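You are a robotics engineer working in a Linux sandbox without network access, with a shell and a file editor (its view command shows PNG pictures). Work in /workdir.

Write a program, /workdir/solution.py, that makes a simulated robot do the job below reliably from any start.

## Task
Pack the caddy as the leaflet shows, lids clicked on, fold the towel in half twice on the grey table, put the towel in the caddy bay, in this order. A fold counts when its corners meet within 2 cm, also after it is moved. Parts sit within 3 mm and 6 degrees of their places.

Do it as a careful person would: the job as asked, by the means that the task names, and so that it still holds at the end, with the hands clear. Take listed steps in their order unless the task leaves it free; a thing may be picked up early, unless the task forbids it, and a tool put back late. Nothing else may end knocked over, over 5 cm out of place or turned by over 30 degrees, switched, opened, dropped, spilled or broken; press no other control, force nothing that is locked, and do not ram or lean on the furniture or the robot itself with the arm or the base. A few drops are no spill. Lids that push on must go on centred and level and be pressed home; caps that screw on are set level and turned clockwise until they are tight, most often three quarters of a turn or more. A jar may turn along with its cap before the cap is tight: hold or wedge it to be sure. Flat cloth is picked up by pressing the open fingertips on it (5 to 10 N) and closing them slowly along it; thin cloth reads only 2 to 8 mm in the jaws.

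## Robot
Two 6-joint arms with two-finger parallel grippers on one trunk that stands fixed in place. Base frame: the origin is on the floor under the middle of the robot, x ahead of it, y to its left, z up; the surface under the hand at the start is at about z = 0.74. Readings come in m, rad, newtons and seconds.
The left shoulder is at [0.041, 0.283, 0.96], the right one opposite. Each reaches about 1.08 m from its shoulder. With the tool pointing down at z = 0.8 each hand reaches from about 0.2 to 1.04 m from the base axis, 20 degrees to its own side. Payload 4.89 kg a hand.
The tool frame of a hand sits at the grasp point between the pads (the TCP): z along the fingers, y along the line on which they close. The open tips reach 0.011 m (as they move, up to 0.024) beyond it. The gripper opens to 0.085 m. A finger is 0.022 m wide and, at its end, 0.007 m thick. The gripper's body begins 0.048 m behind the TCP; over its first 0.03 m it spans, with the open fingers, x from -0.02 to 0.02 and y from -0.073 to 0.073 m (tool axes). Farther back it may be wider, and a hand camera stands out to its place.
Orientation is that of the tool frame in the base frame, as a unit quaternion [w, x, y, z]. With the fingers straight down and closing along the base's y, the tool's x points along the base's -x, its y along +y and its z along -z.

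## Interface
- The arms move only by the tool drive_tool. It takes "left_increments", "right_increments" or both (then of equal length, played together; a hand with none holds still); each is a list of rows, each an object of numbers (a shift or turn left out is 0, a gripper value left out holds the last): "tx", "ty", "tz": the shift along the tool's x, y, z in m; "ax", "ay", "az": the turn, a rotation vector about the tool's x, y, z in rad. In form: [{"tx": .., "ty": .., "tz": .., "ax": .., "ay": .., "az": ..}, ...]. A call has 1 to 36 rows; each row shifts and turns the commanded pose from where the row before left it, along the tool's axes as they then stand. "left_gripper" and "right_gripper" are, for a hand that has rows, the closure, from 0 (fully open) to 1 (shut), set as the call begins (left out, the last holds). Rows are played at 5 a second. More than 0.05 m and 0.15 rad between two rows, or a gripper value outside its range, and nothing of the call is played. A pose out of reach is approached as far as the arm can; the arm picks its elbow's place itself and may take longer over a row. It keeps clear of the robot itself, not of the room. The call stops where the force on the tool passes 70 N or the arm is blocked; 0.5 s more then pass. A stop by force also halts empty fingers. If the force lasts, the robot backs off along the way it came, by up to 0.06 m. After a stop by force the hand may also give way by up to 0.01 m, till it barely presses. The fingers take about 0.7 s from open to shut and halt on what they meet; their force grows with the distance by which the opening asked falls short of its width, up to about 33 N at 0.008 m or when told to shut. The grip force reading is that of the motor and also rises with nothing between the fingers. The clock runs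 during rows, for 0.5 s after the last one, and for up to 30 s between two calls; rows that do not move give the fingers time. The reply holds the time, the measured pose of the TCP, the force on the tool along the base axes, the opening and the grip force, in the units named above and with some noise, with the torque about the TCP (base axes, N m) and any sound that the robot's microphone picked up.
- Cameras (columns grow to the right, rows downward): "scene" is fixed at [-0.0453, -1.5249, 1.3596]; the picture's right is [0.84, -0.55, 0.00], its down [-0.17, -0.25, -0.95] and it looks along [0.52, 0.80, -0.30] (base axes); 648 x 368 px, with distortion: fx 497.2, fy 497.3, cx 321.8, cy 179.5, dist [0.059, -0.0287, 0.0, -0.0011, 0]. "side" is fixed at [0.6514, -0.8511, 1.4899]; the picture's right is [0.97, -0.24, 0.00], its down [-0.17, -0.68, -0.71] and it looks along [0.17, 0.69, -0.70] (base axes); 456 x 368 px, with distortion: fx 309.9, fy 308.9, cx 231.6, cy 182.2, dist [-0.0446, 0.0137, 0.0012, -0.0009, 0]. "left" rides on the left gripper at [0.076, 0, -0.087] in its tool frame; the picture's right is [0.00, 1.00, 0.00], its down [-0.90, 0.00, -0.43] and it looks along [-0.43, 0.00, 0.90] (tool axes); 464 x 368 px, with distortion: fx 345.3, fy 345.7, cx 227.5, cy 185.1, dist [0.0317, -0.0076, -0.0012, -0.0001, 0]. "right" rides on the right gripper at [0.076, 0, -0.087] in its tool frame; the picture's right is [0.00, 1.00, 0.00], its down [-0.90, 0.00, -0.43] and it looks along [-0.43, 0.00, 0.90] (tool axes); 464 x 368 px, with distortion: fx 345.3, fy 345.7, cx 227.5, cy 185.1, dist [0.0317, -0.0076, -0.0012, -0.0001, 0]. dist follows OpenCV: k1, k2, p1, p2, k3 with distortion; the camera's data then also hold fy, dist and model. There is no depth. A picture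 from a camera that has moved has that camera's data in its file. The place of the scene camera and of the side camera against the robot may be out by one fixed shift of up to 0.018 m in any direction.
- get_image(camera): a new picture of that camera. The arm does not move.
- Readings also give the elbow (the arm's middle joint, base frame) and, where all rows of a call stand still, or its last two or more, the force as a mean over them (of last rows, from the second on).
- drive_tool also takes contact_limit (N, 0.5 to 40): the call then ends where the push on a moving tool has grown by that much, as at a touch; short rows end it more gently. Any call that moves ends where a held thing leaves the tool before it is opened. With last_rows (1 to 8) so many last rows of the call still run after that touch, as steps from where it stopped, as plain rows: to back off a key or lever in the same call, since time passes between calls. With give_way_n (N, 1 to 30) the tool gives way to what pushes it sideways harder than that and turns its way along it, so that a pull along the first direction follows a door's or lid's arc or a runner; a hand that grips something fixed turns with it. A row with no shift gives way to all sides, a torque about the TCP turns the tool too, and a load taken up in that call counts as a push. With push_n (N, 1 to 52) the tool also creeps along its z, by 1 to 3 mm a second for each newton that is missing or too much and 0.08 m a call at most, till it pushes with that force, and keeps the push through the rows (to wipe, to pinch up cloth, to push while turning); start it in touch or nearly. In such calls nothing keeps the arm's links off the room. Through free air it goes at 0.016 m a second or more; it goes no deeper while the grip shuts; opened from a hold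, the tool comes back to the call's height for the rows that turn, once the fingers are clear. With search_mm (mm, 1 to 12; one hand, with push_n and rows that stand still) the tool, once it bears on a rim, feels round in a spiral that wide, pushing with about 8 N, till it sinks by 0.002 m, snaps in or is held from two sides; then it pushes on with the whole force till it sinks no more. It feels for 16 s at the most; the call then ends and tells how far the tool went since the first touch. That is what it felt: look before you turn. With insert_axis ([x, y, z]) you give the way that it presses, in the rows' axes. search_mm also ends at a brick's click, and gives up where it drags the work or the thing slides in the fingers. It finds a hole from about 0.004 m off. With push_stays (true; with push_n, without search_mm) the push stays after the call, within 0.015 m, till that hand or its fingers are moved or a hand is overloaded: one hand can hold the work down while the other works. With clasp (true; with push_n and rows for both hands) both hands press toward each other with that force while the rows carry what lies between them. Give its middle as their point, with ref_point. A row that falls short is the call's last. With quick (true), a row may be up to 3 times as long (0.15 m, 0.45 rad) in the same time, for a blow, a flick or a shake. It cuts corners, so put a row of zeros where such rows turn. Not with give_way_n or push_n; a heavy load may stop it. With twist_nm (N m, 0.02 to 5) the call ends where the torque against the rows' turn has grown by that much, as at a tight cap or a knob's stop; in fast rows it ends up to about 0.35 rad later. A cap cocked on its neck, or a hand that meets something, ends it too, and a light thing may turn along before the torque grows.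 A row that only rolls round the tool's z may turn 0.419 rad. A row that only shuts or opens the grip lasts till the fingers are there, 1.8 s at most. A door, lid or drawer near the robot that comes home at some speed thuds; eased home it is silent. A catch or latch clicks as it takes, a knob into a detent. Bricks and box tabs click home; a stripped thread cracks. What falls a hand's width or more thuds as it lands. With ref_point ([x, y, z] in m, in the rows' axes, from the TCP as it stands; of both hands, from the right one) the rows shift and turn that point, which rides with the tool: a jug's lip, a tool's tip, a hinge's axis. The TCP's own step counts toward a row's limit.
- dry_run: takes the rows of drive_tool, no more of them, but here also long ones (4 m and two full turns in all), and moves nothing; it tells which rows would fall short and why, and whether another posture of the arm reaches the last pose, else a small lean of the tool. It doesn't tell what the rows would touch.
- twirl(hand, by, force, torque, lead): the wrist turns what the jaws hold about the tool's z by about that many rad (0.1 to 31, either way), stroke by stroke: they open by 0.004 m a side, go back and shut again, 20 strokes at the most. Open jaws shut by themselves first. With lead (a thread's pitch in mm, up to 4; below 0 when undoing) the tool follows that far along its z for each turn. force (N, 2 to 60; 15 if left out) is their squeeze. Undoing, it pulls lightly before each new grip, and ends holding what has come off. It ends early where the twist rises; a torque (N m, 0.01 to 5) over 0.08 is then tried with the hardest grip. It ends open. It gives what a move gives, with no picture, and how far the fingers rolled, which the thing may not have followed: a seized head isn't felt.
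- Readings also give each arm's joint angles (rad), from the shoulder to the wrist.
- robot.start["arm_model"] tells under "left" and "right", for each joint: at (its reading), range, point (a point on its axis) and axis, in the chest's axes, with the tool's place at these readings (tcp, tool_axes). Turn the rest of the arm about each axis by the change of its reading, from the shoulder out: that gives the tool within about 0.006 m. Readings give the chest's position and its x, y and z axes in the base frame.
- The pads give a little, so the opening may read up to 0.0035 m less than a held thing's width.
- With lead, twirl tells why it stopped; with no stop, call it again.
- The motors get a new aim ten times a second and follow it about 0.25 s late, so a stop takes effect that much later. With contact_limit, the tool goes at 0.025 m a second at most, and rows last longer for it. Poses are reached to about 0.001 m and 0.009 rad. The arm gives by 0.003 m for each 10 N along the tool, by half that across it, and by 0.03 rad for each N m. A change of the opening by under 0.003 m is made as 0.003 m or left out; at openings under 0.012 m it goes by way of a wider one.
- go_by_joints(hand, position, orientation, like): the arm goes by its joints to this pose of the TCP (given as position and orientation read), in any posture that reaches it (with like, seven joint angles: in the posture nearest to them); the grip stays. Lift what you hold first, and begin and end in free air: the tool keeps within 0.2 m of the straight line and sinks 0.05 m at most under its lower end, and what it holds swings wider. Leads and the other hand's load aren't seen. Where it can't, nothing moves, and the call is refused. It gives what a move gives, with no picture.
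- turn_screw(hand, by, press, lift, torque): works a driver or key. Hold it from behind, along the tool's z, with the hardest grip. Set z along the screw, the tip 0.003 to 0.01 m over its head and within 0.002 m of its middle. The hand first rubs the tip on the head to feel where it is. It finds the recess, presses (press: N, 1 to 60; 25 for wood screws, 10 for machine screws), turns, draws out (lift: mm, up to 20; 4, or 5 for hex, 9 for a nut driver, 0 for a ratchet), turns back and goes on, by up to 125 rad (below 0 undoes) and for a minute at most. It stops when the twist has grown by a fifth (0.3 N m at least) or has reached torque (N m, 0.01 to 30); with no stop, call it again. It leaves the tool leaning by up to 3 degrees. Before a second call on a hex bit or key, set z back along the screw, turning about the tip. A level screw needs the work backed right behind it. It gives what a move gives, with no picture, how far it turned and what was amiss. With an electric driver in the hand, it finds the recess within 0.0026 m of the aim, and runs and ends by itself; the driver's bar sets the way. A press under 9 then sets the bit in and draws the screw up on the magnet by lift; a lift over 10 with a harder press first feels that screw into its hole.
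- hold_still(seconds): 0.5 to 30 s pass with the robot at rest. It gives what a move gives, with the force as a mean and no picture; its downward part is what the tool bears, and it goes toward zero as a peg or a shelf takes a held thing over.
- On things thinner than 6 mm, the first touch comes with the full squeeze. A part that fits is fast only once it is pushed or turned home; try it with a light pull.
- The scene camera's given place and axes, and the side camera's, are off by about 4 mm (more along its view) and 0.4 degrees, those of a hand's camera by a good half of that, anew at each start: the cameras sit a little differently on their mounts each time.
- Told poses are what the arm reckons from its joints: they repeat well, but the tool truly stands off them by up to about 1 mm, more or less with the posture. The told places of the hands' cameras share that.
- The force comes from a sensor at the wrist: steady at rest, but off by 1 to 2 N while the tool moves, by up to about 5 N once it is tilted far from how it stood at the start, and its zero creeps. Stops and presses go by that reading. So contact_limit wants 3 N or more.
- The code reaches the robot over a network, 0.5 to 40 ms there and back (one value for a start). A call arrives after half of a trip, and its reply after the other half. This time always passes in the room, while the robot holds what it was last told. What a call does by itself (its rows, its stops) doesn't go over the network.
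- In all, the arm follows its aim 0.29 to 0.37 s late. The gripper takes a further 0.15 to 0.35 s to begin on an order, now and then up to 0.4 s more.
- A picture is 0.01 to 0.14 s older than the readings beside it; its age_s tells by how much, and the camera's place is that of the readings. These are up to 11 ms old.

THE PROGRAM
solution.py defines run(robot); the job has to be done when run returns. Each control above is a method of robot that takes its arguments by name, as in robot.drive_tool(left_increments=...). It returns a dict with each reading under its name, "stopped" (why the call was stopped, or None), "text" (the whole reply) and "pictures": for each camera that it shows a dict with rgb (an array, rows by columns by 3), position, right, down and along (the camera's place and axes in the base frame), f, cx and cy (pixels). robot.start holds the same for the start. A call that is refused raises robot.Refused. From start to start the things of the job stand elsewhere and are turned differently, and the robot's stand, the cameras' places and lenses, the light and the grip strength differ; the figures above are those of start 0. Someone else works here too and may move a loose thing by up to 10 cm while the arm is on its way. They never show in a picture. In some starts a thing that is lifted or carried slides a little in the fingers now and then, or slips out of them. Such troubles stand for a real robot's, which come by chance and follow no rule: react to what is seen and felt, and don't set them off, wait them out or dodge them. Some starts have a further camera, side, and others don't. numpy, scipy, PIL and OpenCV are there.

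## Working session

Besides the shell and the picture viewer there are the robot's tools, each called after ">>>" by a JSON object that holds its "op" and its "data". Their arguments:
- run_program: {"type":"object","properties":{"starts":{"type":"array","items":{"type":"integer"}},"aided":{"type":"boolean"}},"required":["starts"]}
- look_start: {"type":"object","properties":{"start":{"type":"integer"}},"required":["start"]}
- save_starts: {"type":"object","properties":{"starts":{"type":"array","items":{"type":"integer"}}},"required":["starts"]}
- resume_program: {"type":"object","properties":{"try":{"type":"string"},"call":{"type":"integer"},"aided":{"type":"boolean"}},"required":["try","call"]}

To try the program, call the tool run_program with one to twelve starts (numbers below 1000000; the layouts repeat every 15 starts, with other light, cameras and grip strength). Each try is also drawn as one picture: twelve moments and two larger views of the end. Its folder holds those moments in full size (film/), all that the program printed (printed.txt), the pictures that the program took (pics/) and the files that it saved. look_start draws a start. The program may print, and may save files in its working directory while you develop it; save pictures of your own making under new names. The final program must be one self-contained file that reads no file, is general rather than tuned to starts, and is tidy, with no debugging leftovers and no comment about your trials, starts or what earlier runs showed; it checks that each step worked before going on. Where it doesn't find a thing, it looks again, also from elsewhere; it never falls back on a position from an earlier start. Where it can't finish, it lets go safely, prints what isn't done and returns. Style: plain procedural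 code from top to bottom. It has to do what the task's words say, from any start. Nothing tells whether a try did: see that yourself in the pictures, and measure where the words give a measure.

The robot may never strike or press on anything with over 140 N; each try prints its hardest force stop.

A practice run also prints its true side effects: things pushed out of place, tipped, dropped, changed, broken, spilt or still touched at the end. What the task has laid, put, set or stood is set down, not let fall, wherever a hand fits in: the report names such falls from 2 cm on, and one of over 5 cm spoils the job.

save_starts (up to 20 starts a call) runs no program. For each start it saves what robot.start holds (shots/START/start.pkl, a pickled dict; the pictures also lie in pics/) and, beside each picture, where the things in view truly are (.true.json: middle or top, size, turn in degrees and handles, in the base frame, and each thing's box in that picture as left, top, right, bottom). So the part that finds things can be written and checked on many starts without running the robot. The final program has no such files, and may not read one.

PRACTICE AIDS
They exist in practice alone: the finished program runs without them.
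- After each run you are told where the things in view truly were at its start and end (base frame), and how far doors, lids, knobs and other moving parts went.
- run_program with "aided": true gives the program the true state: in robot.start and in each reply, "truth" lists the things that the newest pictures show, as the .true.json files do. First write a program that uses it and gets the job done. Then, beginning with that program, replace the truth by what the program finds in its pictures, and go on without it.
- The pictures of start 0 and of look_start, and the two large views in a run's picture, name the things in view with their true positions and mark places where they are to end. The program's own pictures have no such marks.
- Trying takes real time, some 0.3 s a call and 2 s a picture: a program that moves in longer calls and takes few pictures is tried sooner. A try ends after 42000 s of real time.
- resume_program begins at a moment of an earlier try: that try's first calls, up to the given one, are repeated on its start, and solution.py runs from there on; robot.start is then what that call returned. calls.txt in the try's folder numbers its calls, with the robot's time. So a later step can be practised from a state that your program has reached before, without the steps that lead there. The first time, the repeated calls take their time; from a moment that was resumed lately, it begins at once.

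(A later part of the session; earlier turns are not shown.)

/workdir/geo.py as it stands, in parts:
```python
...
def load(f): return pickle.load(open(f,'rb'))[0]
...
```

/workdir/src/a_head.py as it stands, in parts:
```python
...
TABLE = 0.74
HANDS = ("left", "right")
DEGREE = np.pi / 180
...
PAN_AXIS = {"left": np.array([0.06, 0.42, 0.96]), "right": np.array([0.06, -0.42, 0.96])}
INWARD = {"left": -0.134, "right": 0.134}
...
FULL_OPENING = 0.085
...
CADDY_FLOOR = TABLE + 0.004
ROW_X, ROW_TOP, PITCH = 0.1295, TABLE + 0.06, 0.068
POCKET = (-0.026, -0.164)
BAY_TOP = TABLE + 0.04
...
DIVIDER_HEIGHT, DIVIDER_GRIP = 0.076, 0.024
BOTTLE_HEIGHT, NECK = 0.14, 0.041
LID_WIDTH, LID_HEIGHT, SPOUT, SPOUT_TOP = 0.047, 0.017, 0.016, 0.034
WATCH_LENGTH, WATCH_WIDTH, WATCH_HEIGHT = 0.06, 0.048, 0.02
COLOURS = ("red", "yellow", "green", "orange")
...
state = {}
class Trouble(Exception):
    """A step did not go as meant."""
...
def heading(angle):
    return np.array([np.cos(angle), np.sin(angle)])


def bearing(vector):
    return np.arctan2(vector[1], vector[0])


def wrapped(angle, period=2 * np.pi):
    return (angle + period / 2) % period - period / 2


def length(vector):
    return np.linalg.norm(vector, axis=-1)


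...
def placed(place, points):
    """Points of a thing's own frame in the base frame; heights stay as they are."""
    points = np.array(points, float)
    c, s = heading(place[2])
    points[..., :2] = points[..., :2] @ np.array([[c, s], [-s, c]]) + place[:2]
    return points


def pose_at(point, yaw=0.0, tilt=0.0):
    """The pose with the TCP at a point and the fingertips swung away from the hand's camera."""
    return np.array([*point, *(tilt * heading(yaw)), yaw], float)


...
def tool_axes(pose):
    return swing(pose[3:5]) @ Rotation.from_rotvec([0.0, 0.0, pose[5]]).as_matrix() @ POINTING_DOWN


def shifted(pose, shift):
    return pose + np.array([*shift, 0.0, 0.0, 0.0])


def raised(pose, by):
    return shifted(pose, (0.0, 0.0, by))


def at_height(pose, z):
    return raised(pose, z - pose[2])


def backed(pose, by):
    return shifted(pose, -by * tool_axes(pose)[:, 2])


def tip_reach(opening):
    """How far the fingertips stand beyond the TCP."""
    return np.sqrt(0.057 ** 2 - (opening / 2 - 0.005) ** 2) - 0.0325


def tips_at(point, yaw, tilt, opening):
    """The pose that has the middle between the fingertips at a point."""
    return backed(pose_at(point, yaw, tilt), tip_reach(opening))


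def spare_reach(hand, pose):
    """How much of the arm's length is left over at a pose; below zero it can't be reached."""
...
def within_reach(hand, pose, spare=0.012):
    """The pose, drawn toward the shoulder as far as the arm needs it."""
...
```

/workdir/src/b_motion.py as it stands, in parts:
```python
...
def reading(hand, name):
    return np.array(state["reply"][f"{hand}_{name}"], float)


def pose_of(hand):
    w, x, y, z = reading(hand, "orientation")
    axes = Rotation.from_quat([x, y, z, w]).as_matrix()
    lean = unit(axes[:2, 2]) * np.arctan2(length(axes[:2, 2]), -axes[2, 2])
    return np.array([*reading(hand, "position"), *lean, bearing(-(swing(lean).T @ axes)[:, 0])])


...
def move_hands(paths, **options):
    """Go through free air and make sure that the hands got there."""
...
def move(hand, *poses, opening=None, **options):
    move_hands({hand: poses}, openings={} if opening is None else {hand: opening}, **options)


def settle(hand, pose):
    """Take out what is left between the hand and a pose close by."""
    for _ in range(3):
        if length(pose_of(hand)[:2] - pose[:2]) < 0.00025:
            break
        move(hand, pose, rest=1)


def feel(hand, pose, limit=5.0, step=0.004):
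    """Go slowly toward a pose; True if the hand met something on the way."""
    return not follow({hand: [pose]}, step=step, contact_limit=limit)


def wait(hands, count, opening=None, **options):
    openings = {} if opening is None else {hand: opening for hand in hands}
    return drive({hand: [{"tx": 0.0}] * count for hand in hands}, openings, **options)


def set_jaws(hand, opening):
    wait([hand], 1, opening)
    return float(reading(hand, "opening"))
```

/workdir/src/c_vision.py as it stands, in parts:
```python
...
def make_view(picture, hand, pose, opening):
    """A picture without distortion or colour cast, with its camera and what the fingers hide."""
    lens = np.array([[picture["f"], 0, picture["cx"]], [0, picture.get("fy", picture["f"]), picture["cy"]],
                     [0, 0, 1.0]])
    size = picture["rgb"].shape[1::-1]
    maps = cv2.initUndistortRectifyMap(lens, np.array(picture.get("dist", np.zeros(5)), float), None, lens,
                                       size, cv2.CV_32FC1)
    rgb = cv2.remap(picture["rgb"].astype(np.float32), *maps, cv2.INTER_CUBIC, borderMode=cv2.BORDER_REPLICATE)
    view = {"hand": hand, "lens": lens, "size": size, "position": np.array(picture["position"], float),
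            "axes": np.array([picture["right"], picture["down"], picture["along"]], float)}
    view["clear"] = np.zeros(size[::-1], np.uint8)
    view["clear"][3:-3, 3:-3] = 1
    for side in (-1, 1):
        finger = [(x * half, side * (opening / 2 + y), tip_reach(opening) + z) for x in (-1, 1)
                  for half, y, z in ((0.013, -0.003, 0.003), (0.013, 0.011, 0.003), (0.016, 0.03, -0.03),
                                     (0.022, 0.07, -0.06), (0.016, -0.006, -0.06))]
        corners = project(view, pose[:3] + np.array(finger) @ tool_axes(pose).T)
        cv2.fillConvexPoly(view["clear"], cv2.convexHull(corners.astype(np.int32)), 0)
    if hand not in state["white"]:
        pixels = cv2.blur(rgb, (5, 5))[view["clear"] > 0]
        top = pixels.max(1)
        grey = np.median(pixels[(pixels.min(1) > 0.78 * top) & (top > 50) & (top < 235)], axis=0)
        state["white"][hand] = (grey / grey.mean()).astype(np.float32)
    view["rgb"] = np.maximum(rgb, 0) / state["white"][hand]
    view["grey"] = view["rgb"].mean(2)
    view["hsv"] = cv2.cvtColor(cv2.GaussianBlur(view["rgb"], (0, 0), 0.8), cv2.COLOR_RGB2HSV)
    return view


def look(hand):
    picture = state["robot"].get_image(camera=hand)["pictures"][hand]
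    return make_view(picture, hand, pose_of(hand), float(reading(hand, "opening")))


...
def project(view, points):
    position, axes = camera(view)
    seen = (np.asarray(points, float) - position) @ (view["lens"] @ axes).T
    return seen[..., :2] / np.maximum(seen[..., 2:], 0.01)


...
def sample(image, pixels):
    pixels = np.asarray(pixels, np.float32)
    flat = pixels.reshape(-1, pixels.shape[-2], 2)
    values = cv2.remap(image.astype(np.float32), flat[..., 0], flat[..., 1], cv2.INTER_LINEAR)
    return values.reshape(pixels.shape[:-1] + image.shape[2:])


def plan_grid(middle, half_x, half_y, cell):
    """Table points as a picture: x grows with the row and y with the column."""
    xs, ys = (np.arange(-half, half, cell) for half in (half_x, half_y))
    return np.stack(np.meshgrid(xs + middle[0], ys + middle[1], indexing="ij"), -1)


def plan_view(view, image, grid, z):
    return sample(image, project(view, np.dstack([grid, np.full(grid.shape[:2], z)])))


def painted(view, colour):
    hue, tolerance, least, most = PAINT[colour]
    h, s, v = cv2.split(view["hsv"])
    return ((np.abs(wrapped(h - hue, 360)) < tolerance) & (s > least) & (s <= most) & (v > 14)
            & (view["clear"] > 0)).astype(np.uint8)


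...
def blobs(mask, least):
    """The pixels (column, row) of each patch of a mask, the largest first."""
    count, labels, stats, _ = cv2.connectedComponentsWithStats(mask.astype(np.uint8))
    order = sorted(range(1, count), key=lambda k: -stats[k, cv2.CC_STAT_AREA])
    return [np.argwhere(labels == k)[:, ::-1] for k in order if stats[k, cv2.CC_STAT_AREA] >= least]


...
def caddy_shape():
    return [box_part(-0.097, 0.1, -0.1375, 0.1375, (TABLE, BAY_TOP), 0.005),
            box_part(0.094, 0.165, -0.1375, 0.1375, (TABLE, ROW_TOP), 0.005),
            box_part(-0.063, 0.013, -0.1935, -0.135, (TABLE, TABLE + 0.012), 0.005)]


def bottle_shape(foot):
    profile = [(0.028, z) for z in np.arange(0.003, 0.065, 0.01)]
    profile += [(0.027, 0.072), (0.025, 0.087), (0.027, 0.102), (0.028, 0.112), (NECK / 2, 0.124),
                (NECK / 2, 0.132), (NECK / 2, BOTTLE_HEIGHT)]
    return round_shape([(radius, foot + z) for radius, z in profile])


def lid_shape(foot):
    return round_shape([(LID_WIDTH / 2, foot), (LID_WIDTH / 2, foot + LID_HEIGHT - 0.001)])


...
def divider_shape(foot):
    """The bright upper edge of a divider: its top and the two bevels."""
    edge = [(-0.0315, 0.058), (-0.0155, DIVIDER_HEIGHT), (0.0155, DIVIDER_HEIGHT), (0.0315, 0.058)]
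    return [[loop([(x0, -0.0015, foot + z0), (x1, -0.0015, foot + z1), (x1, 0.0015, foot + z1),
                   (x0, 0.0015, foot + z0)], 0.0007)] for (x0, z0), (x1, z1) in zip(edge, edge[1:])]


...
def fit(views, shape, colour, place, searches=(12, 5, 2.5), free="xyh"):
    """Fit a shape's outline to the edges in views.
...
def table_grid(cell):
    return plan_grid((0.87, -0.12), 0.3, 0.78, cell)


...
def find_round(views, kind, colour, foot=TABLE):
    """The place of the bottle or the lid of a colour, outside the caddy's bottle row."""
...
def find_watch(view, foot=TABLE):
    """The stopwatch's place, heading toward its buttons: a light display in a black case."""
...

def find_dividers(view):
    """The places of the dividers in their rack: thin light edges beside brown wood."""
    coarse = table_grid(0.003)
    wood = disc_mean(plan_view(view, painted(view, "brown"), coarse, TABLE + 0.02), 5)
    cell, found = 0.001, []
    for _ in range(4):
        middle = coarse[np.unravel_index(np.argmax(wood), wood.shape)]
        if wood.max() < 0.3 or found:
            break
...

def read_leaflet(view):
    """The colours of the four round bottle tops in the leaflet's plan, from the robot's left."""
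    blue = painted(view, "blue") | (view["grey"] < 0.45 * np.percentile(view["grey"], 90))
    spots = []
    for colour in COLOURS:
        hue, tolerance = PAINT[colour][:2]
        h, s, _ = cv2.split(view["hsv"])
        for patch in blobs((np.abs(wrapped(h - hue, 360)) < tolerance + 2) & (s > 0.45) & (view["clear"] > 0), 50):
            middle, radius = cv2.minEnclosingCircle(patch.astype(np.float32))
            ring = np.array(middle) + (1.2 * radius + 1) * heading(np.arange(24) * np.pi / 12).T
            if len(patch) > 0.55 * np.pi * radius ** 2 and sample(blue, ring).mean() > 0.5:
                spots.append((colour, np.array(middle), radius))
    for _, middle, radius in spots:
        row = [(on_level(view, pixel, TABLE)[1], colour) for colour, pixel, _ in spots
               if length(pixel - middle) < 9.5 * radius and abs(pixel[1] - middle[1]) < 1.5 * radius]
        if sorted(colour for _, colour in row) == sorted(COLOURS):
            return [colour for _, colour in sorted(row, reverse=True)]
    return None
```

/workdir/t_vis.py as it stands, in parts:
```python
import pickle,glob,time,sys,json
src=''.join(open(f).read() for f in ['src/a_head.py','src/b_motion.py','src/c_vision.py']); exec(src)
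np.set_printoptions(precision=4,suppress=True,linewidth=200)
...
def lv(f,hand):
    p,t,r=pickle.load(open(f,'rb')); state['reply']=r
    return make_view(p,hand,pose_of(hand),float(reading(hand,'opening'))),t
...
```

View /workdir/v/a.png

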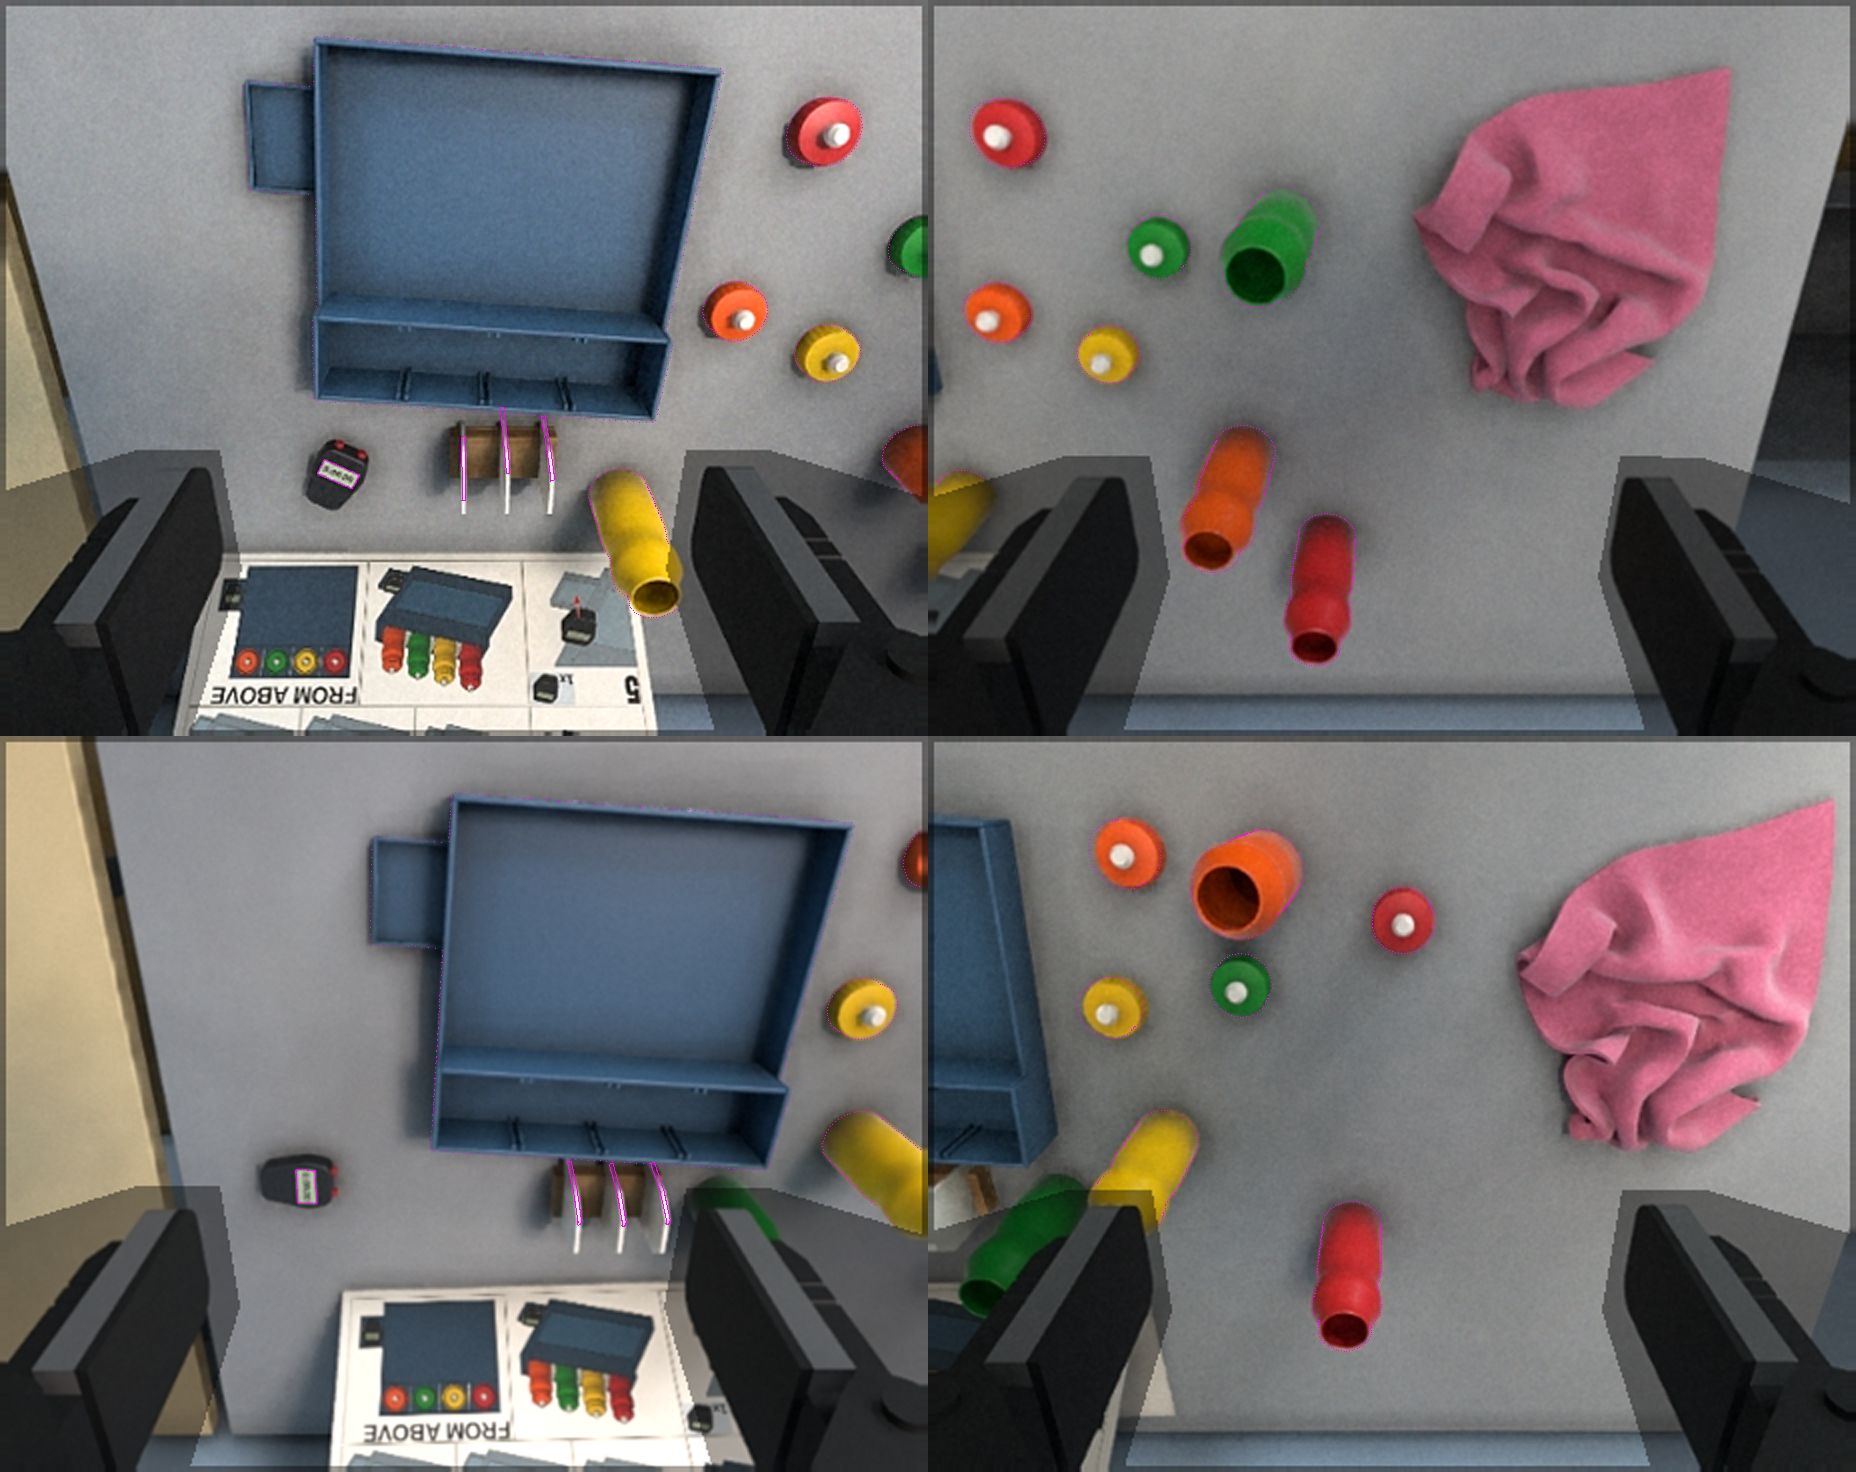

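```bash
cd /workdir; python3 - <<'E'
s=open('src/c_vision.py').read()
a=s.index('def find_dividers'); b=s.index('def read_leaflet')
s=s[:a]+'''def find_rack(view):
    """The place of the wooden rack behind the caddy, heading along its grooves."""
    grid = table_grid(0.002)
    wood = plan_view(view, painted(view, "brown"), grid, TABLE + 0.015) > 0.5
    wood = cv2.morphologyEx(wood.astype(np.uint8), cv2.MORPH_CLOSE, np.ones((9, 9), np.uint8))
    for patch in blobs(cv2.morphologyEx(wood, cv2.MORPH_OPEN, np.ones((9, 9), np.uint8)), 400):
        middle, sides, angle = cv2.minAreaRect(grid[patch[:, 1], patch[:, 0]].astype(np.float32))
        if 0.06 < max(sides) < 0.13 and 0.025 < min(sides) < 0.07:
            return np.array([*middle, wrapped(angle * DEGREE + (np.pi / 2 if sides[0] > sides[1] else 0.0), np.pi)])
    return None


def find_dividers(view, rack):
    """The places of the dividers in a view along the rack: thin light edges of a known course."""
    xs = np.linspace(-0.03, 0.03, 21)
    course = np.c_[xs, 0 * xs, CADDY_FLOOR + DIVIDER_HEIGHT - np.maximum(np.abs(xs) - 0.0155, 0) * 1.125]
    grid = plan_grid((0.0, 0.0), 0.025, 0.06, 0.001)
    grey = cv2.GaussianBlur(view["grey"], (0, 0), 1.0)
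    angles = rack[2] + np.arange(-12, 13, 3) * DEGREE
    scores = []
    for angle in angles:
        points = np.pad(placed(rack, grid), ((0, 0), (0, 0), (0, 1)))[:, :, None] + placed((0, 0, angle), course)
        across = np.array([*(0.0035 * heading(angle + np.pi / 2)), 0.0])
        edge, *flanks = (sample(grey, project(view, points + side * across)) for side in (0, -1, 1))
        scores.append(np.tanh(5 * (edge / (np.maximum(*flanks) + 1) - 1)).mean(-1))
    scores, found = np.array(scores), []
    for _ in range(3):
        k, row, column = np.unravel_index(np.argmax(scores), scores.shape)
        if scores[k, row, column] < 0.25:
            break
        scores[:, np.abs(grid[..., 1] - grid[row, column, 1]) < 0.025] = 0
        place, _, share = fit([view], divider_shape(CADDY_FLOOR), None, (*placed(rack, grid[row, column]), angles[k]),
                              (3, 2, 1.5))
        if share > 0.5:
            found.append(place)
    return sorted(found, key=lambda place: place[1])


def find_slot(view, y):
    """How far to the left of where they are thought to be the near and the far ribs of a slot stand."""
    shifts = np.arange(-0.004, 0.004, 0.0001)
    found = []
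    for x in (ROW_X - 0.029, ROW_X + 0.030):
        def brightness(sides):
            points = [[(x + along, y + shift + side + across, ROW_TOP - 0.0035) for side in sides
                       for along in (-0.001, 0.0, 0.001) for across in (-0.0005, 0.0, 0.0005)] for shift in shifts]
            return sample(view["grey"], project(view, placed(state["caddy"], points))).mean(1)
        contrast = np.minimum(brightness([-0.0035]) - brightness([-0.0065]), brightness([0.0035]) - brightness([0.0065]))
        found.append((shifts[np.argmax(contrast)], contrast.max()))
    return found


def find_towel(view, cell=0.002):
    """A plan of the table around the towel, and the mask of the towel in it."""
    grid = plan_grid((0.9, 0.15), 0.4, 0.55, cell)
    mask = painted(view, "pink") & (view["hsv"][..., 1] < 0.62) | painted(view, "pink") & ~painted(view, "red")
    plan = plan_view(view, mask, grid, TABLE + 0.003) > 0.5
    patches = blobs(cv2.morphologyEx(plan.astype(np.uint8), cv2.MORPH_OPEN, np.ones((3, 3), np.uint8)), 0.008 / cell ** 2)
    return grid[patches[0][:, 1], patches[0][:, 0]] if patches else None


'''+s[b:]
s=s.replace('''((0.013, -0.003, 0.003), (0.013, 0.011, 0.003), (0.016, 0.03, -0.03),
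                                     (0.022, 0.07, -0.06), (0.016, -0.006, -0.06))''','''((0.013, -0.002, 0.001), (0.013, 0.009, 0.001), (0.014, 0.021, -0.025),
                                     (0.018, 0.062 - opening / 3, -0.06), (0.013, -0.003, -0.06))''')
open('src/c_vision.py','w').write(s)
E
cat > src/d_pack.py <<'E'
# ---------------------------------------------------------------- keeping clear

def obstacles(without=None):
    """What stands on the table, as rounded upright blocks: x, y, heading, half sides, rounding, top."""
    caddy = state["caddy"]
    row_top = CADDY_FLOOR + (BOTTLE_HEIGHT + 0.022 if state["stowed"] else DIVIDER_HEIGHT)
    blocks = [(*caddy, 0.097, 0.1375, 0.0, BAY_TOP + 0.005),
              (*placed(caddy, (ROW_X, 0.0)), caddy[2], 0.0355, 0.1375, 0.0, row_top),
              (*placed(caddy, POCKET), caddy[2], 0.039, 0.03, 0.0, TABLE + 0.014),
              (*state["rack"], 0.02, 0.047, 0.0, TABLE + 0.022)]
    sizes = {"bottle": (0.0, 0.0, 0.028, TABLE + BOTTLE_HEIGHT), "lid": (0.0, 0.0, 0.024, TABLE + SPOUT_TOP),
             "watch": (0.014, 0.006, 0.018, TABLE + WATCH_HEIGHT)}
    blocks += [(*place, *sizes[thing[0]]) for thing, place in state["loose"].items() if thing != without]
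    blocks += [(*point, 0.0, 0.0, 0.0, 0.008, TABLE + 0.04) for point in state["towel"]]
    return np.array(blocks)


def distance_to(blocks, points):
    """How far each point is from the nearest block."""
    offsets = points[:, None, :2] - blocks[:, :2]
    sides = np.stack([(offsets * heading(blocks[:, 2] + turn).T).sum(-1) for turn in (0.0, np.pi / 2)], -1)
    beside = length(np.maximum(np.abs(sides) - blocks[:, 3:5], 0.0)) - blocks[:, 5]
    above = points[:, None, 2] - blocks[:, 6]
    return np.where((beside > 0) & (above > 0), np.hypot(beside, above), np.maximum(beside, above)).min(1)


def clearance(blocks, pose, opening):
    """The least room between the hand, taken as a cluster of balls, and the things or the table."""
    tip = tip_reach(opening)
    balls = [(0.0, 0.0, -0.09, 0.042), (0.0, 0.0, -0.14, 0.045), (0.0, 0.0, -0.19, 0.05), (0.0, 0.0, -0.242, 0.07),
             (0.082, 0.0, -0.095, 0.028), (0.045, 0.0, -0.115, 0.02)]
    for side in (-1, 1):
        balls += [(0.0, side * 0.05, -0.063, 0.023), (0.0, side * (opening / 4 + 0.031), -0.036, 0.017),
                  (0.0, side * (opening / 2 + 0.01), tip - 0.032, 0.013)]
    upper = len(balls)
    balls += [(x, side * (opening / 2 + 0.0035), tip - z, 0.005) for side in (-1, 1) for x in (-0.007, 0.007)
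              for z in (0.004, 0.016)]
    balls = np.array(balls)
    points = pose[:3] + balls[:, :3] @ tool_axes(pose).T
    return min((distance_to(blocks, points) - balls[:, 3]).min(), (points[:, 2] - balls[:, 3] - TABLE)[:upper].min())


def travel(hand, goal, height=0.96, **options):
    """Go to a pose by way of a height at which the hand and its load clear everything."""
    here = pose_of(hand)
    ways = [within_reach(hand, at_height(pose, height)) for pose in (here, goal) if pose[2] < height - 0.005]
    move(hand, *ways, goal, **options)


def overview_pose(hand):
    return pose_at((0.62, 0.30, 1.2), -35 * DEGREE, 5 * DEGREE) if hand == "left" else pose_at((0.7, -0.4, 1.2))


# ---------------------------------------------------------------- taking stock

def lookouts():
    """Poses from which the right hand's camera sees the table, part by part."""
    return [pose_at((x, y, z), yaw * DEGREE, tilt * DEGREE) for x, y, z, yaw, tilt in (
        (0.70, -0.45, 1.2, 0, 0), (0.74, -0.16, 1.18, 0, 10), (0.72, -0.66, 1.18, 0, 5), (0.84, -0.3, 1.1, 20, 10),
        (0.66, -0.08, 1.15, 35, 10), (0.6, -0.35, 1.25, 0, -10))]


def search_for(name, finder, first=()):
    """Look from one pose after another until the finder makes out its thing."""
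    for pose in [*first, *lookouts()]:
        travel("right", within_reach("right", pose), rest=1)
        found = finder(look("right"))
        if found is not None:
            return found
    raise Trouble(f"can't find the {name}")


def above_caddy(yaw=0.0):
    middle = placed(state["caddy"], (0.04, -0.01))
    return pose_at((*(middle - 0.04 * heading(yaw)), 1.1), yaw)


def calibrate():
    """See the caddy from three sides and from close by, and learn from it how the right camera sits."""
    views = []
    for pose in (above_caddy(np.pi / 2), above_caddy(), above_caddy(-np.pi / 2),
                 pose_at((*placed(state["caddy"], (0.1, 0.0)), 0.97), -np.pi / 2),
                 pose_at((*placed(state["caddy"], (0.1, 0.0)), 0.97), state["caddy"][2])):
        move("right", pose, rest=2)
        views.append(look("right"))
    place, _, share = fit(views, caddy_shape(), "blue", state["caddy"], (12, 6, 3, 2), "xyhm")
    if share < 0.6:
        state["mount"]["right"] = np.zeros(6)
        state["caddy"] = search_for("caddy", find_caddy)
        raise Trouble("the views of the caddy don't agree")
    state["caddy"] = place


def caddy_unmoved(view):
    place, _, share = fit([view], caddy_shape(), "blue", state["caddy"], (4, 2.5))
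    return share > 0.4 and length(placed(place, (ROW_X, 0.0)) - placed(state["caddy"], (ROW_X, 0.0))) < 0.0015


def measure_caddy():
    state["caddy"] = search_for("caddy", find_caddy, [above_caddy()])


def hover_at(make_pose, height):
    """Bring the right hand to a pose over the caddy, and see that the caddy still stands as measured."""
    for _ in range(3):
        travel("right", make_pose(), height, rest=1)
        view = look("right")
        if caddy_unmoved(view):
            return view
        move("right", within_reach("right", at_height(pose_of("right"), max(height, pose_of("right")[2]))))
        before = state["caddy"]
        measure_caddy()
        if length(placed(before, (ROW_X, 0.0)) - placed(state["caddy"], (ROW_X, 0.0))) < 0.0015:
            travel("right", make_pose(), height, rest=1)
            return look("right")
    raise Trouble("the caddy doesn't stay where it was seen")


def note_things(views):
    """Bring the places of the loose things up to date with what the views show."""
    for thing in [(kind, colour) for kind in ("bottle", "lid") for colour in COLOURS]:
        if thing not in state["stowed"]:
            place = find_round(views, *thing)
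            if place is not None:
                state["loose"][thing] = place
    for view in views:
        towel = find_towel(view, 0.015) if view["hand"] == "left" else None
        if towel is not None:
            state["towel"] = towel


def locate(things):
    """Look over the table until the things are seen; gives those that were."""
    for thing in things:
        state["loose"].pop(thing, None)
    views = [look("left")]
    for pose in lookouts()[1:]:
        travel("right", within_reach("right", pose), rest=1)
        views = [look("right"), *views[-2:]]
        note_things(views)
        if all(thing in state["loose"] for thing in things):
            break
    return [thing for thing in things if thing in state["loose"]]


# ---------------------------------------------------------------- dividers

def pick_divider():
    """Take a divider out of the rack by its faces; gives the tilt of the hand."""
    tilt, opening = 15 * DEGREE, 0.02
    rack = state["rack"]
    side_view = pose_at((*placed(rack, (-0.02, 0.0)), 0.94), rack[2] - np.pi / 2)
    travel("right", within_reach("right", side_view), rest=2, opening=FULL_OPENING)
    dividers = find_dividers(look("right"), rack)
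    if not dividers:
        state["rack"] = search_for("rack", find_rack)
        raise Trouble("no divider seen in the rack")
    place = dividers[0]
    grasp = tips_at((*place[:2], CADDY_FLOOR + DIVIDER_HEIGHT - DIVIDER_GRIP), place[2], tilt, 0.003)
    move("right", within_reach("right", at_height(grasp, 0.94)), raised(grasp, 0.04), opening=opening, rest=1)
    view = look("right")
    again, _, share = fit([view], divider_shape(CADDY_FLOOR), None, place, (4, 2.5), "y")
    if share < 0.35 or length(again[:2] - place[:2]) > 0.002:
        raise Trouble("the divider isn't where it was seen")
    if feel("right", grasp, 6.0):
        move("right", raised(grasp, 0.05))
        raise Trouble("the fingers met something over the rack")
    settle("right", grasp)
    if not 0.0005 < set_jaws("right", 0.0) < 0.006:
        set_jaws("right", opening)
        move("right", raised(grasp, 0.05))
        raise Trouble("missed the divider")
    move("right", raised(grasp, 0.03), step=0.015)
    move("right", within_reach("right", raised(grasp, 0.11)))
    return tilt


def insert_divider(y):
    tilt = pick_divider()

    def seated(above=0.0, aside=(0.0, 0.0)):
        point = placed(state["caddy"], np.add((ROW_X, y), aside))
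        return tips_at((*point, CADDY_FLOOR + DIVIDER_HEIGHT - DIVIDER_GRIP + above), state["caddy"][2], tilt, 0.003)

    entry = ROW_TOP - CADDY_FLOOR
    view = hover_at(lambda: seated(entry + 0.015), seated(0.1)[2])
    print("slot", find_slot(view, y))
    settle("right", seated(entry + 0.015))
    for aside in ((0, 0), (0, 0.0008), (0, -0.0008), (0.0012, 0), (-0.0012, 0), (0, 0.0016), (0, -0.0016)):
        move("right", seated(entry + 0.004, aside), rest=1)
        settle("right", seated(entry + 0.004, aside))
        if not feel("right", seated(entry - 0.014, aside), 4.0, 0.002):
            break
        print("blocked at", pose_of("right")[2] - seated()[2], aside, reading("right", "force"), reading("right", "moment"))
    else:
        raise Trouble("the divider doesn't enter its slot")
    feel("right", seated(-0.006, aside), 10.0, 0.005)
    left = pose_of("right")[2] - seated()[2]
    print("divider left", left, reading("right", "force"))
    if left > 0.002:
        wait(["right"], 10, push_n=25, insert_axis=list(-tool_axes(pose_of("right"))[2]))
        print("divider left", pose_of("right")[2] - seated()[2], reading("right", "force"))
    set_jaws("right", 0.016)
    move("right", at_height(pose_of("right"), 0.9))


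# ---------------------------------------------------------------- picking up and setting down

def grasp_for(thing, place, yaw, tilt):
    """The pose that grasps a thing, the opening to come with and the width to be found."""
    if thing[0] == "bottle":
        opening, width = 0.06, NECK
        ahead, z = 0.009 * np.sin(tilt), 0.127 + 0.009 * np.sin(tilt) ** 2
    elif thing[0] == "lid":
        opening, width = 0.066, LID_WIDTH
        ahead, z = 0.012 * np.sin(tilt), 0.003 + 0.011 * np.sin(tilt)
    elif abs(wrapped(yaw - place[2], np.pi)) < np.pi / 4:
        opening, width = 0.066, WATCH_WIDTH
        place = placed(place, (0.007, 0.0))
        ahead, z = 0.0, 0.003 + 0.011 * abs(np.sin(tilt))
    else:
        opening, width = 0.078, WATCH_LENGTH
        ahead, z = 0.0, 0.0145
    return tips_at((*(place[:2] + ahead * heading(yaw)), TABLE + z), yaw, tilt, width), opening, width


def plan_grasp(thing):
    """The best hand, yaw and tilt for a thing, and whether it can go into the caddy in that grip."""
    place, blocks, plans = state["loose"][thing], obstacles(thing), []
    for hand in HANDS:
        outward = bearing(place[:2] - PAN_AXIS[hand][:2]) - INWARD[hand]
        if thing[0] == "watch":
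            ways = [(wrapped(place[2] + k * np.pi / 2), tilt) for k in range(4)
                    for tilt in ((0,) if k % 2 else (0, 10, 20, 30, 40, -10, -20, -30, -40))]
        else:
            ways = [(outward + turn * DEGREE, tilt) for turn in range(-90, 91, 15) for tilt in range(0, 66, 8)]
        for yaw, tilt in ways:
            pose, opening, width = grasp_for(thing, place, yaw, tilt * DEGREE)
            spare = min(spare_reach(hand, pose), spare_reach(hand, backed(pose, 0.045)))
            if spare < 0.005 or abs(yaw) > 150 * DEGREE:
                continue
            room = min(clearance(blocks, backed(pose, back), opening) for back in (0.0, 0.025, 0.05))
            direct = hand == "right" and {"bottle": tilt <= 40, "lid": tilt == 0,
                                          "watch": width == WATCH_LENGTH}[thing[0]]
            cost = (abs(tilt) + 10 * abs(yaw - outward) + 100 * (not direct) + 2000 * max(0.0, 0.016 - spare)
                    + 3000 * max(0.0, 0.015 - room) + 40000 * max(0.0, 0.004 - room))
            plans.append((cost, hand, yaw, tilt * DEGREE, direct))
    if not plans:
        raise Trouble(f"the {' '.join(thing[::-1])} is out of reach")
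    return min(plans)


def sight(view, thing):
    """A thing's place from close by, or None if it isn't about where it was."""
    if thing[0] == "watch":
        return find_watch(view)
    shape = bottle_shape(TABLE) if thing[0] == "bottle" else lid_shape(TABLE)
    place, _, share = fit([view], shape, thing[1], state["loose"][thing], (24, 10, 4, 2.5), "xy")
    return place if share > 0.5 else find_round([view], *thing)


def pick(thing):
    """Grasp a thing and lift it a little; gives the hand, the grasp's yaw and tilt, and if it suits the caddy."""
    for _ in range(4):
        _, hand, yaw, tilt, direct = plan_grasp(thing)
        if hand == "left":
            travel("right", overview_pose("right"))
        grasp, opening, width = grasp_for(thing, state["loose"][thing], yaw, tilt)
        travel(hand, backed(grasp, 0.045), opening=0.08, rest=1)
        place = sight(look(hand), thing)
        if place is None:
            raise Trouble(f"the {' '.join(thing[::-1])} isn't where it was seen")
        change, state["loose"][thing] = place - state["loose"][thing], place
        if length(change[:2]) < 0.012 and abs(wrapped(change[2])) < 0.15:
            break
    else:
        raise Trouble(f"the {' '.join(thing[::-1])} doesn't stay in place")
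    yaw += wrapped(change[2])
    grasp, opening, width = grasp_for(thing, place, yaw, tilt)
    move(hand, backed(grasp, 0.035), opening=opening)
    if feel(hand, grasp, 5.0, 0.005):
        move(hand, backed(grasp, 0.045))
        raise Trouble(f"the fingers met something at the {' '.join(thing[::-1])}")
    settle(hand, grasp)
    found = set_jaws(hand, width - 0.008)
    print("grip", thing, found, reading(hand, "gripper_force"), reading(hand, "force"))
    if not -0.0055 < found - width < 0.006:
        set_jaws(hand, opening)
        move(hand, backed(grasp, 0.045))
        raise Trouble(f"missed the {' '.join(thing[::-1])}")
    state["held"] = {"hand": hand, "thing": thing, "width": width, "opening": opening}
    move(hand, within_reach(hand, raised(grasp, 0.025), 0.005), step=0.0125)
    return hand, yaw - place[2], tilt, direct


def check_hold():
    held = state["held"]
    if abs(reading(held["hand"], "opening") - held["width"]) > 0.006:
        raise Trouble(f"the {' '.join(held['thing'][::-1])} slipped out of the fingers")


def carry_height(thing):
    return 1.06 if thing[0] == "bottle" else 0.96


def release(opening=None):
    held, state["held"] = state["held"], None
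    set_jaws(held["hand"], opening or held["opening"])
    state["loose"].pop(held["thing"], None)


def bring_nearer(thing, hand, turn, tilt):
    """Set what a hand holds on a free spot where the right hand can take it from straight above."""
    spots = plan_grid(placed(state["caddy"], (0.03, 0.37)), 0.09, 0.2, 0.01).reshape(-1, 2)
    room = distance_to(obstacles(thing), np.c_[spots, np.full(len(spots), TABLE)])
    for k in np.argsort(-np.minimum(room, 0.1) + 0.02 * length(spots - state["caddy"][:2])):
        yaw = bearing(spots[k] - PAN_AXIS[hand][:2]) - INWARD[hand]
        place = np.array([*spots[k], wrapped(yaw - turn) if thing[0] == "watch" else 0.0])
        pose, opening, _ = grasp_for(thing, place, yaw, tilt)
        if (spare_reach("right", raised(grasp_for(thing, place, 0.0, 0.0)[0], 0.045)) > 0.025
                and spare_reach(hand, raised(pose, 0.1)) > 0.01 and clearance(obstacles(thing), pose, opening) > 0.005):
            break
    else:
        raise Trouble("no free spot on the table")
    travel(hand, raised(pose, 0.03), carry_height(thing))
    check_hold()
    if not feel(hand, raised(pose, -0.006), 4.0):
        raise Trouble("didn't feel the table")
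    release()
    state["loose"][thing] = place
    move(hand, backed(pose_of(hand), 0.05))
    if hand == "left":
        travel(hand, overview_pose(hand), opening=FULL_OPENING)


def fetch(thing):
    """End with the thing in the right hand in a grip that suits the caddy; gives its yaw to the thing and tilt."""
    for _ in range(3):
        hand, turn, tilt, direct = pick(thing)
        if direct:
            return turn, tilt
        bring_nearer(thing, hand, turn, tilt)
    raise Trouble(f"no good grip on the {' '.join(thing[::-1])}")


# ---------------------------------------------------------------- bottles, lids and stopwatch

def compartment(colour):
    y = (1.5 - state["order"].index(colour)) * PITCH
    return np.array([*placed(state["caddy"], (ROW_X, y)), state["caddy"][2]])


def stow_bottle(colour):
    thing = ("bottle", colour)
    _, tilt = fetch(thing)

    def standing(above=0.0):
        place = compartment(colour)
        return raised(grasp_for(thing, place, place[2], tilt)[0], CADDY_FLOOR - TABLE + above)

    hover_at(lambda: standing(0.095), carry_height(thing))
    check_hold()
    feel("right", standing(-0.006), 4.0, 0.005)
    left = pose_of("right")[2] - standing()[2]
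    print("bottle left", left, reading("right", "force"), pose_of("right")[:2] - standing()[:2])
    if left > 0.02:
        raise Trouble("the bottle doesn't go into its compartment")
    release(0.054)
    state["stowed"].add(thing)
    move("right", backed(pose_of("right"), 0.045), rest=1)
    place, _, share = fit([look("right")], bottle_shape(CADDY_FLOOR)[-4:], colour, compartment(colour), (10, 4, 2.5), "xy")
    print("bottle off", place - compartment(colour), share)


def click_lid(colour):
    thing = ("lid", colour)
    fetch(thing)
    state.setdefault("mouth", {})
    mouth = compartment(colour)

    def on_bottle(above=0.0):
        place = compartment(colour)
        return raised(grasp_for(thing, place, place[2], 0.0)[0], CADDY_FLOOR - TABLE + BOTTLE_HEIGHT + above)

    hover_at(lambda: on_bottle(0.06), 0.98)
    check_hold()
    move("right", on_bottle(0.008), rest=1)
    settle("right", on_bottle(0.008))
    state["heard"].clear()
    feel("right", on_bottle(-0.025), 6.0, 0.002)
    print("lid touch", pose_of("right")[2] - on_bottle()[2], reading("right", "force"), state["heard"])
    for push in (20, 35, 50):
        wait(["right"], 5, push_n=push)
        print("lid push", push, pose_of("right")[2] - on_bottle()[2], reading("right", "force"), state["heard"])
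        if state["heard"]:
            break
    wait(["right"], 5, push_n=2)
    print("lid eased", pose_of("right")[2] - on_bottle()[2], reading("right", "force"), state["heard"])
    release(0.058)
    state["stowed"].add(thing)
    move("right", at_height(pose_of("right"), 0.96), rest=1)
    look("right")


def stow_watch():
    thing = ("watch", "black")
    state["loose"][thing] = search_for("stopwatch", find_watch)
    turn, _ = fetch(thing)

    def lying(above=0.0):
        place = np.array([*placed(state["caddy"], POCKET), state["caddy"][2]])
        return raised(grasp_for(thing, place, place[2] + wrapped(turn), 0.0)[0], CADDY_FLOOR - TABLE + above)

    hover_at(lambda: lying(0.06), carry_height(thing))
    check_hold()
    move("right", lying(0.02), rest=1)
    settle("right", lying(0.02))
    feel("right", lying(-0.006), 4.0, 0.003)
    print("watch left", pose_of("right")[2] - lying()[2], reading("right", "force"))
    release()
    state["stowed"].add(thing)
    move("right", raised(pose_of("right"), 0.06), rest=1)
    print("watch off", find_watch(look("right"), CADDY_FLOOR), placed(state["caddy"], POCKET), state["caddy"][2])


def attempt(step, *arguments, tries=3):
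    for _ in range(tries):
        try:
            return step(*arguments)
        except Trouble as trouble:
            print("Trying again:", trouble)
            if state["held"]:
                release()
            travel("left", overview_pose("left"))
    raise Trouble(f"{step.__name__} failed")


def stow_next(kind, step):
    wanted = [(kind, colour) for colour in COLOURS if (kind, colour) not in state["stowed"]]
    seen = locate(wanted)
    if not seen:
        raise Trouble(f"can't find a {kind}")
    step(min(seen, key=lambda thing: plan_grasp(thing)[0])[1])


def pack():
    move_hands({hand: [at_height(pose_of(hand), 1.1), overview_pose(hand)] for hand in HANDS},
               openings={hand: FULL_OPENING for hand in HANDS})
    state["caddy"] = search_for("caddy", find_caddy)
    attempt(calibrate)
    behind = pose_at((*placed(state["caddy"], (0.12, 0.02)), 1.05), 0.0, 15 * DEGREE)
    state["rack"] = search_for("rack", find_rack, [behind])
    reading_pose = pose_at((*placed(state["rack"], (-0.08, -0.06)), 1.03), 0.0, 30 * DEGREE)
    state["order"] = search_for("plan on the leaflet", read_leaflet, [reading_pose, shifted(reading_pose, (0.04, -0.06, 0))])
    for y in (-PITCH, 0.0, PITCH):
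        attempt(insert_divider, y)
    for _ in COLOURS:
        attempt(stow_next, "bottle", stow_bottle)
    for _ in COLOURS:
        attempt(stow_next, "lid", click_lid)
    attempt(stow_watch)


E
cat > src/z_run.py <<'E'
def run(robot):
    state.clear()
    state.update(robot=robot, reply=robot.start, heard=[], white={}, mount={hand: np.zeros(6) for hand in HANDS},
                 loose={}, stowed=set(), towel=[], held=None)
    try:
        pack()
        travel("right", above_caddy(), rest=1)
        look("right")
    except Trouble as trouble:
        print("Not done:", trouble)
E
cat > src/dev.py <<'E'


# ======== development only
import pickle as _pk, time as _time, sys as _sys, builtins as _bi
np.set_printoptions(precision=4, suppress=True, linewidth=200)
_LOG=open('log.txt','w'); _N=[0,0]
def print(*a):
    t=state.get('reply',{}).get('t',0)
    s=' '.join(('%.4f'%x if isinstance(x,(float,np.floating)) else str(x)) for x in a).replace('np.float64','').replace('np.float32','')
    _LOG.write('[%6.1f c%d] %s\n'%(t,_N[1],s)); _LOG.flush()
def _stack(): 
    f=_sys._getframe(2); o=[]
    while f and f.f_code.co_name!='run':
        if f.f_code.co_name not in('w','attempt','move_hands','follow','drive','<lambda>','stow_next','pack'): o.append(f.f_code.co_name)
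        f=f.f_back
    return '<'.join(o[:4])
class _R:
    def __init__(s,r): s.r=r; s.start=r.start; s.Refused=r.Refused
    def drive_tool(s,**k):
        _N[1]+=1; r=s.r.drive_tool(**k)
        ex=[l for l in r['text'].split('\n') if not l.startswith(('left','right','chest','t:'))]
        ex=[l[:140] for l in ex if 'changed by as much as was asked' not in l]
        if ex: state['reply']=r; print('   !',_stack(),ex)
        return r
    def get_image(s,camera):
        _N[1]+=1; r=s.r.get_image(camera=camera); _N[0]+=1
        tag=_stack().split('<'); tag=tag[1] if tag[0]=='look' and len(tag)>1 else tag[0]
        st={k:v for k,v in state.items() if k not in('robot','reply')}
        _pk.dump((r['pictures'][camera],r.get('truth'),{k:v for k,v in state['reply'].items() if k not in('pictures','truth')},st),open('%03d_%s_%s.pkl'%(_N[1],camera,tag),'wb'))
        state['truth']=r.get('truth')
        return r
    def __getattr__(s,n): return getattr(s.r,n)
def _trace(n,show=True):
    f=globals()[n]
    def w(*a,**k):
        r=f(*a,**k)
        print(n,*[x for x in a if isinstance(x,(str,tuple,float))],'->',r if show else '')
        return r
    w.__name__=n; globals()[n]=w
for _n in ('find_caddy','find_rack','find_dividers','read_leaflet','find_watch','pick','sight','caddy_unmoved'): _trace(_n)
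_cal=calibrate
def calibrate():
    _cal(); print('calibrated',state['caddy'],state['mount']['right']*1000)
_run=run
def run(robot):
    t=_time.time()
    try: _run(_R(robot))
    except Exception:
        import traceback; print(traceback.format_exc()); raise
    finally: print('wall',_time.time()-t)
E
cat > build.sh <<'E'
#!/bin/bash
cd /workdir
cat src/a_head.py src/b_motion.py src/c_vision.py src/d_pack.py $(ls src/e_towel.py 2>/dev/null) src/z_run.py > final.py
cat final.py src/dev.py $@ > solution.py
python3 -m py_compile solution.py
E
chmod +x build.sh; ./build.sh
cat > t_plan.py <<'E'
import pickle,json,time
exec(open('final.py').read()); np.set_printoptions(precision=4,suppress=True,linewidth=200)
from t_vis import lv
import t_vis; state=t_vis.state
state.update(white={},mount={h:np.zeros(6) for h in HANDS})
for n in ('cad0','div0','cad3'):
    v=lv(f'runs/002_start0/{n}.pkl','right')[0]; print(n,find_rack(v), np.array(find_dividers(v,np.array([0.96,-0.363,0.03]))).round(4).tolist())
for s in (1,6,8,11): state['white']={}; print(find_rack(lv(f'runs/003_start{s}/surveyR.pkl','right')[0]), len(find_towel(lv(f'runs/003_start{s}/surveyL.pkl','left')[0],0.015)))
for s in range(15):
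    T=json.load(open(f'shots/{s}/pics/000_scene.true.json'))['things']; g=lambda n:[x for x in T if x['name']==n]
    b=g('caddy bay')[0]; state.update(caddy=np.array([*b['top'][:2],np.radians(b['yaw']+90)]),rack=np.array([*g('caddy divider')[1]['centre'][:2],0]),stowed=set(),towel=[],loose={})
    for k,n in(('bottle','sports bottle'),('lid','bottle lid')):
        for c,x in zip(COLOURS,g(n)): state['loose'][k,c]=np.array([*x['centre'][:2],0])
    w=g('black stopwatch')[0]; state['loose']['watch','black']=np.array([*w['centre'][:2],wrapped(np.radians(w['yaw']+90))])
    o='';t0=time.time()
    for k in('bottle','lid','watch'):
        while [t for t in state['loose'] if t[0]==k]:
            p,t=min((plan_grasp(t),t) for t in state['loose'] if t[0]==k); pose,op,_=grasp_for(t,state['loose'][t],p[2],p[3])
            o+=' %s:%s%d/%d%s(%d)'%(k[0],p[1][0],np.degrees(p[2]),round(np.degrees(p[3])),'' if p[4] else '*',1000*clearance(obstacles(t),pose,op)); del state['loose'][t]; state['stowed'].add(t)
    print(s,o,'%.1f'%(time.time()-t0))
E
python3 t_plan.py
```

```text
cad0 [ 0.965 -0.354  0.   ] [[0.9398, -0.3951, -0.1545], [0.9531, -0.3603, -0.0022], [0.9596, -0.3253, 0.0226]]
div0 None [[0.9649, -0.3977, -0.017], [0.9645, -0.3622, -0.0172], [0.9646, -0.3262, 0.0105]]
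cad3 None [[0.9632, -0.3979, -0.0239], [0.9633, -0.3623, -0.0128], [0.9593, -0.3267, -0.0112]]
[ 0.957 -0.408  0.   ] 217
None 227
[ 0.965 -0.413  0.   ] 205
None 196
0  b:r10/0(74) b:r19/0(120) b:r23/16(75) b:r14/24(109) l:r18/0(26) l:r24/0(26) l:r29/0(26) l:r8/8*(27) w:r140/-10*(20) 2.4
1  b:r24/0(105) b:r0/16(24) b:r15/24(76) b:l-12/56*(102) l:r11/0(26) l:r13/0(26) l:r17/0(26) l:r-53/0(20) w:r-29/10*(-20) 2.1
2  b:r24/0(100) b:r24/8(122) b:r12/24(86) b:l-12/48*(121) l:r8/0(26) l:r16/0(26) l:r19/0(26) l:r29/0(26) w:r-6/10*(4) 2.4
3  b:r5/0(61) b:r6/8(57) b:r13/16(123) b:l-8/32*(146) l:r18/0(26) l:r22/0(21) l:r44/0(17) l:r8/0(21) w:r-81/10*(-6) 2.3
4  b:r2/0(52) b:r2/16(43) b:r14/16(28) b:r20/24(127) l:r8/0(26) l:r9/0(22) l:r16/0(26) l:r24/0(26) w:r-16/0(38) 2.4
5  b:r14/0(69) b:r17/0(86) b:r11/24(38) b:r19/32(123) l:r20/0(26) l:r28/0(26) l:r23/0(26) l:l-8/0*(26) w:r-76/0(38) 2.3
6  b:r26/0(103) b:r13/8(40) b:r5/16(23) b:l-12/32*(146) l:r20/0(26) l:r21/0(26) l:r31/0(26) l:r29/0(14) w:r-3/0(38) 2.4
7  b:r11/0(64) b:r16/0(46) b:r23/8(124) b:r7/24(26) l:r19/0(16) l:r29/0(26) l:r44/0(16) l:r14/24*(27) w:r114/-10*(19) 2.3
8  b:r11/0(83) b:r24/8(136) b:r4/16(31) b:r9/40(99) l:r19/0(26) l:r72/0(23) l:r14/8*(27) l:r30/40*(18) w:r-69/10*(22) 1.8
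9  b:r2/0(79) b:r16/0(89) b:r10/24(62) b:r16/40(139) l:r10/0(26) l:r15/0(26) l:r23/0(26) l:r-26/0(15) w:r-106/0(34) 2.1
10  b:r14/0(23) b:r20/8(99) b:r28/32(110) b:l-8/32*(107) l:r15/0(15) l:r25/0(26) l:r11/8*(27) l:l-14/24*(27) w:r68/0*(0) 2.0
11  b:r30/0(112) b:r23/8(108) b:r10/16(33) b:r38/40(121) l:r16/0(26) l:r35/0(26) l:r16/0(14) l:l-9/0*(26) w:r-71/0(38) 2.4
12  b:r16/0(75) b:r21/0(76) b:r18/16(75) b:r11/40(90) l:r13/0(26) l:r26/0(26) l:r31/0(26) l:l-10/0*(26) w:r-63/0*(12) 2.3
13  b:r5/0(49) b:r7/0(92) b:r6/8(58) b:r15/8(112) l:r13/0(26) l:r19/0(26) l:r23/0(26) l:r-13/8*(27) w:r11/0(38) 2.4
14  b:r14/0(51) b:r18/0(41) b:r27/0(123) b:r13/32(65) l:r21/0(26) l:l-11/0*(26) l:l-9/24*(27) l:r-38/8*(7) w:r143/0(35) 2.3
```

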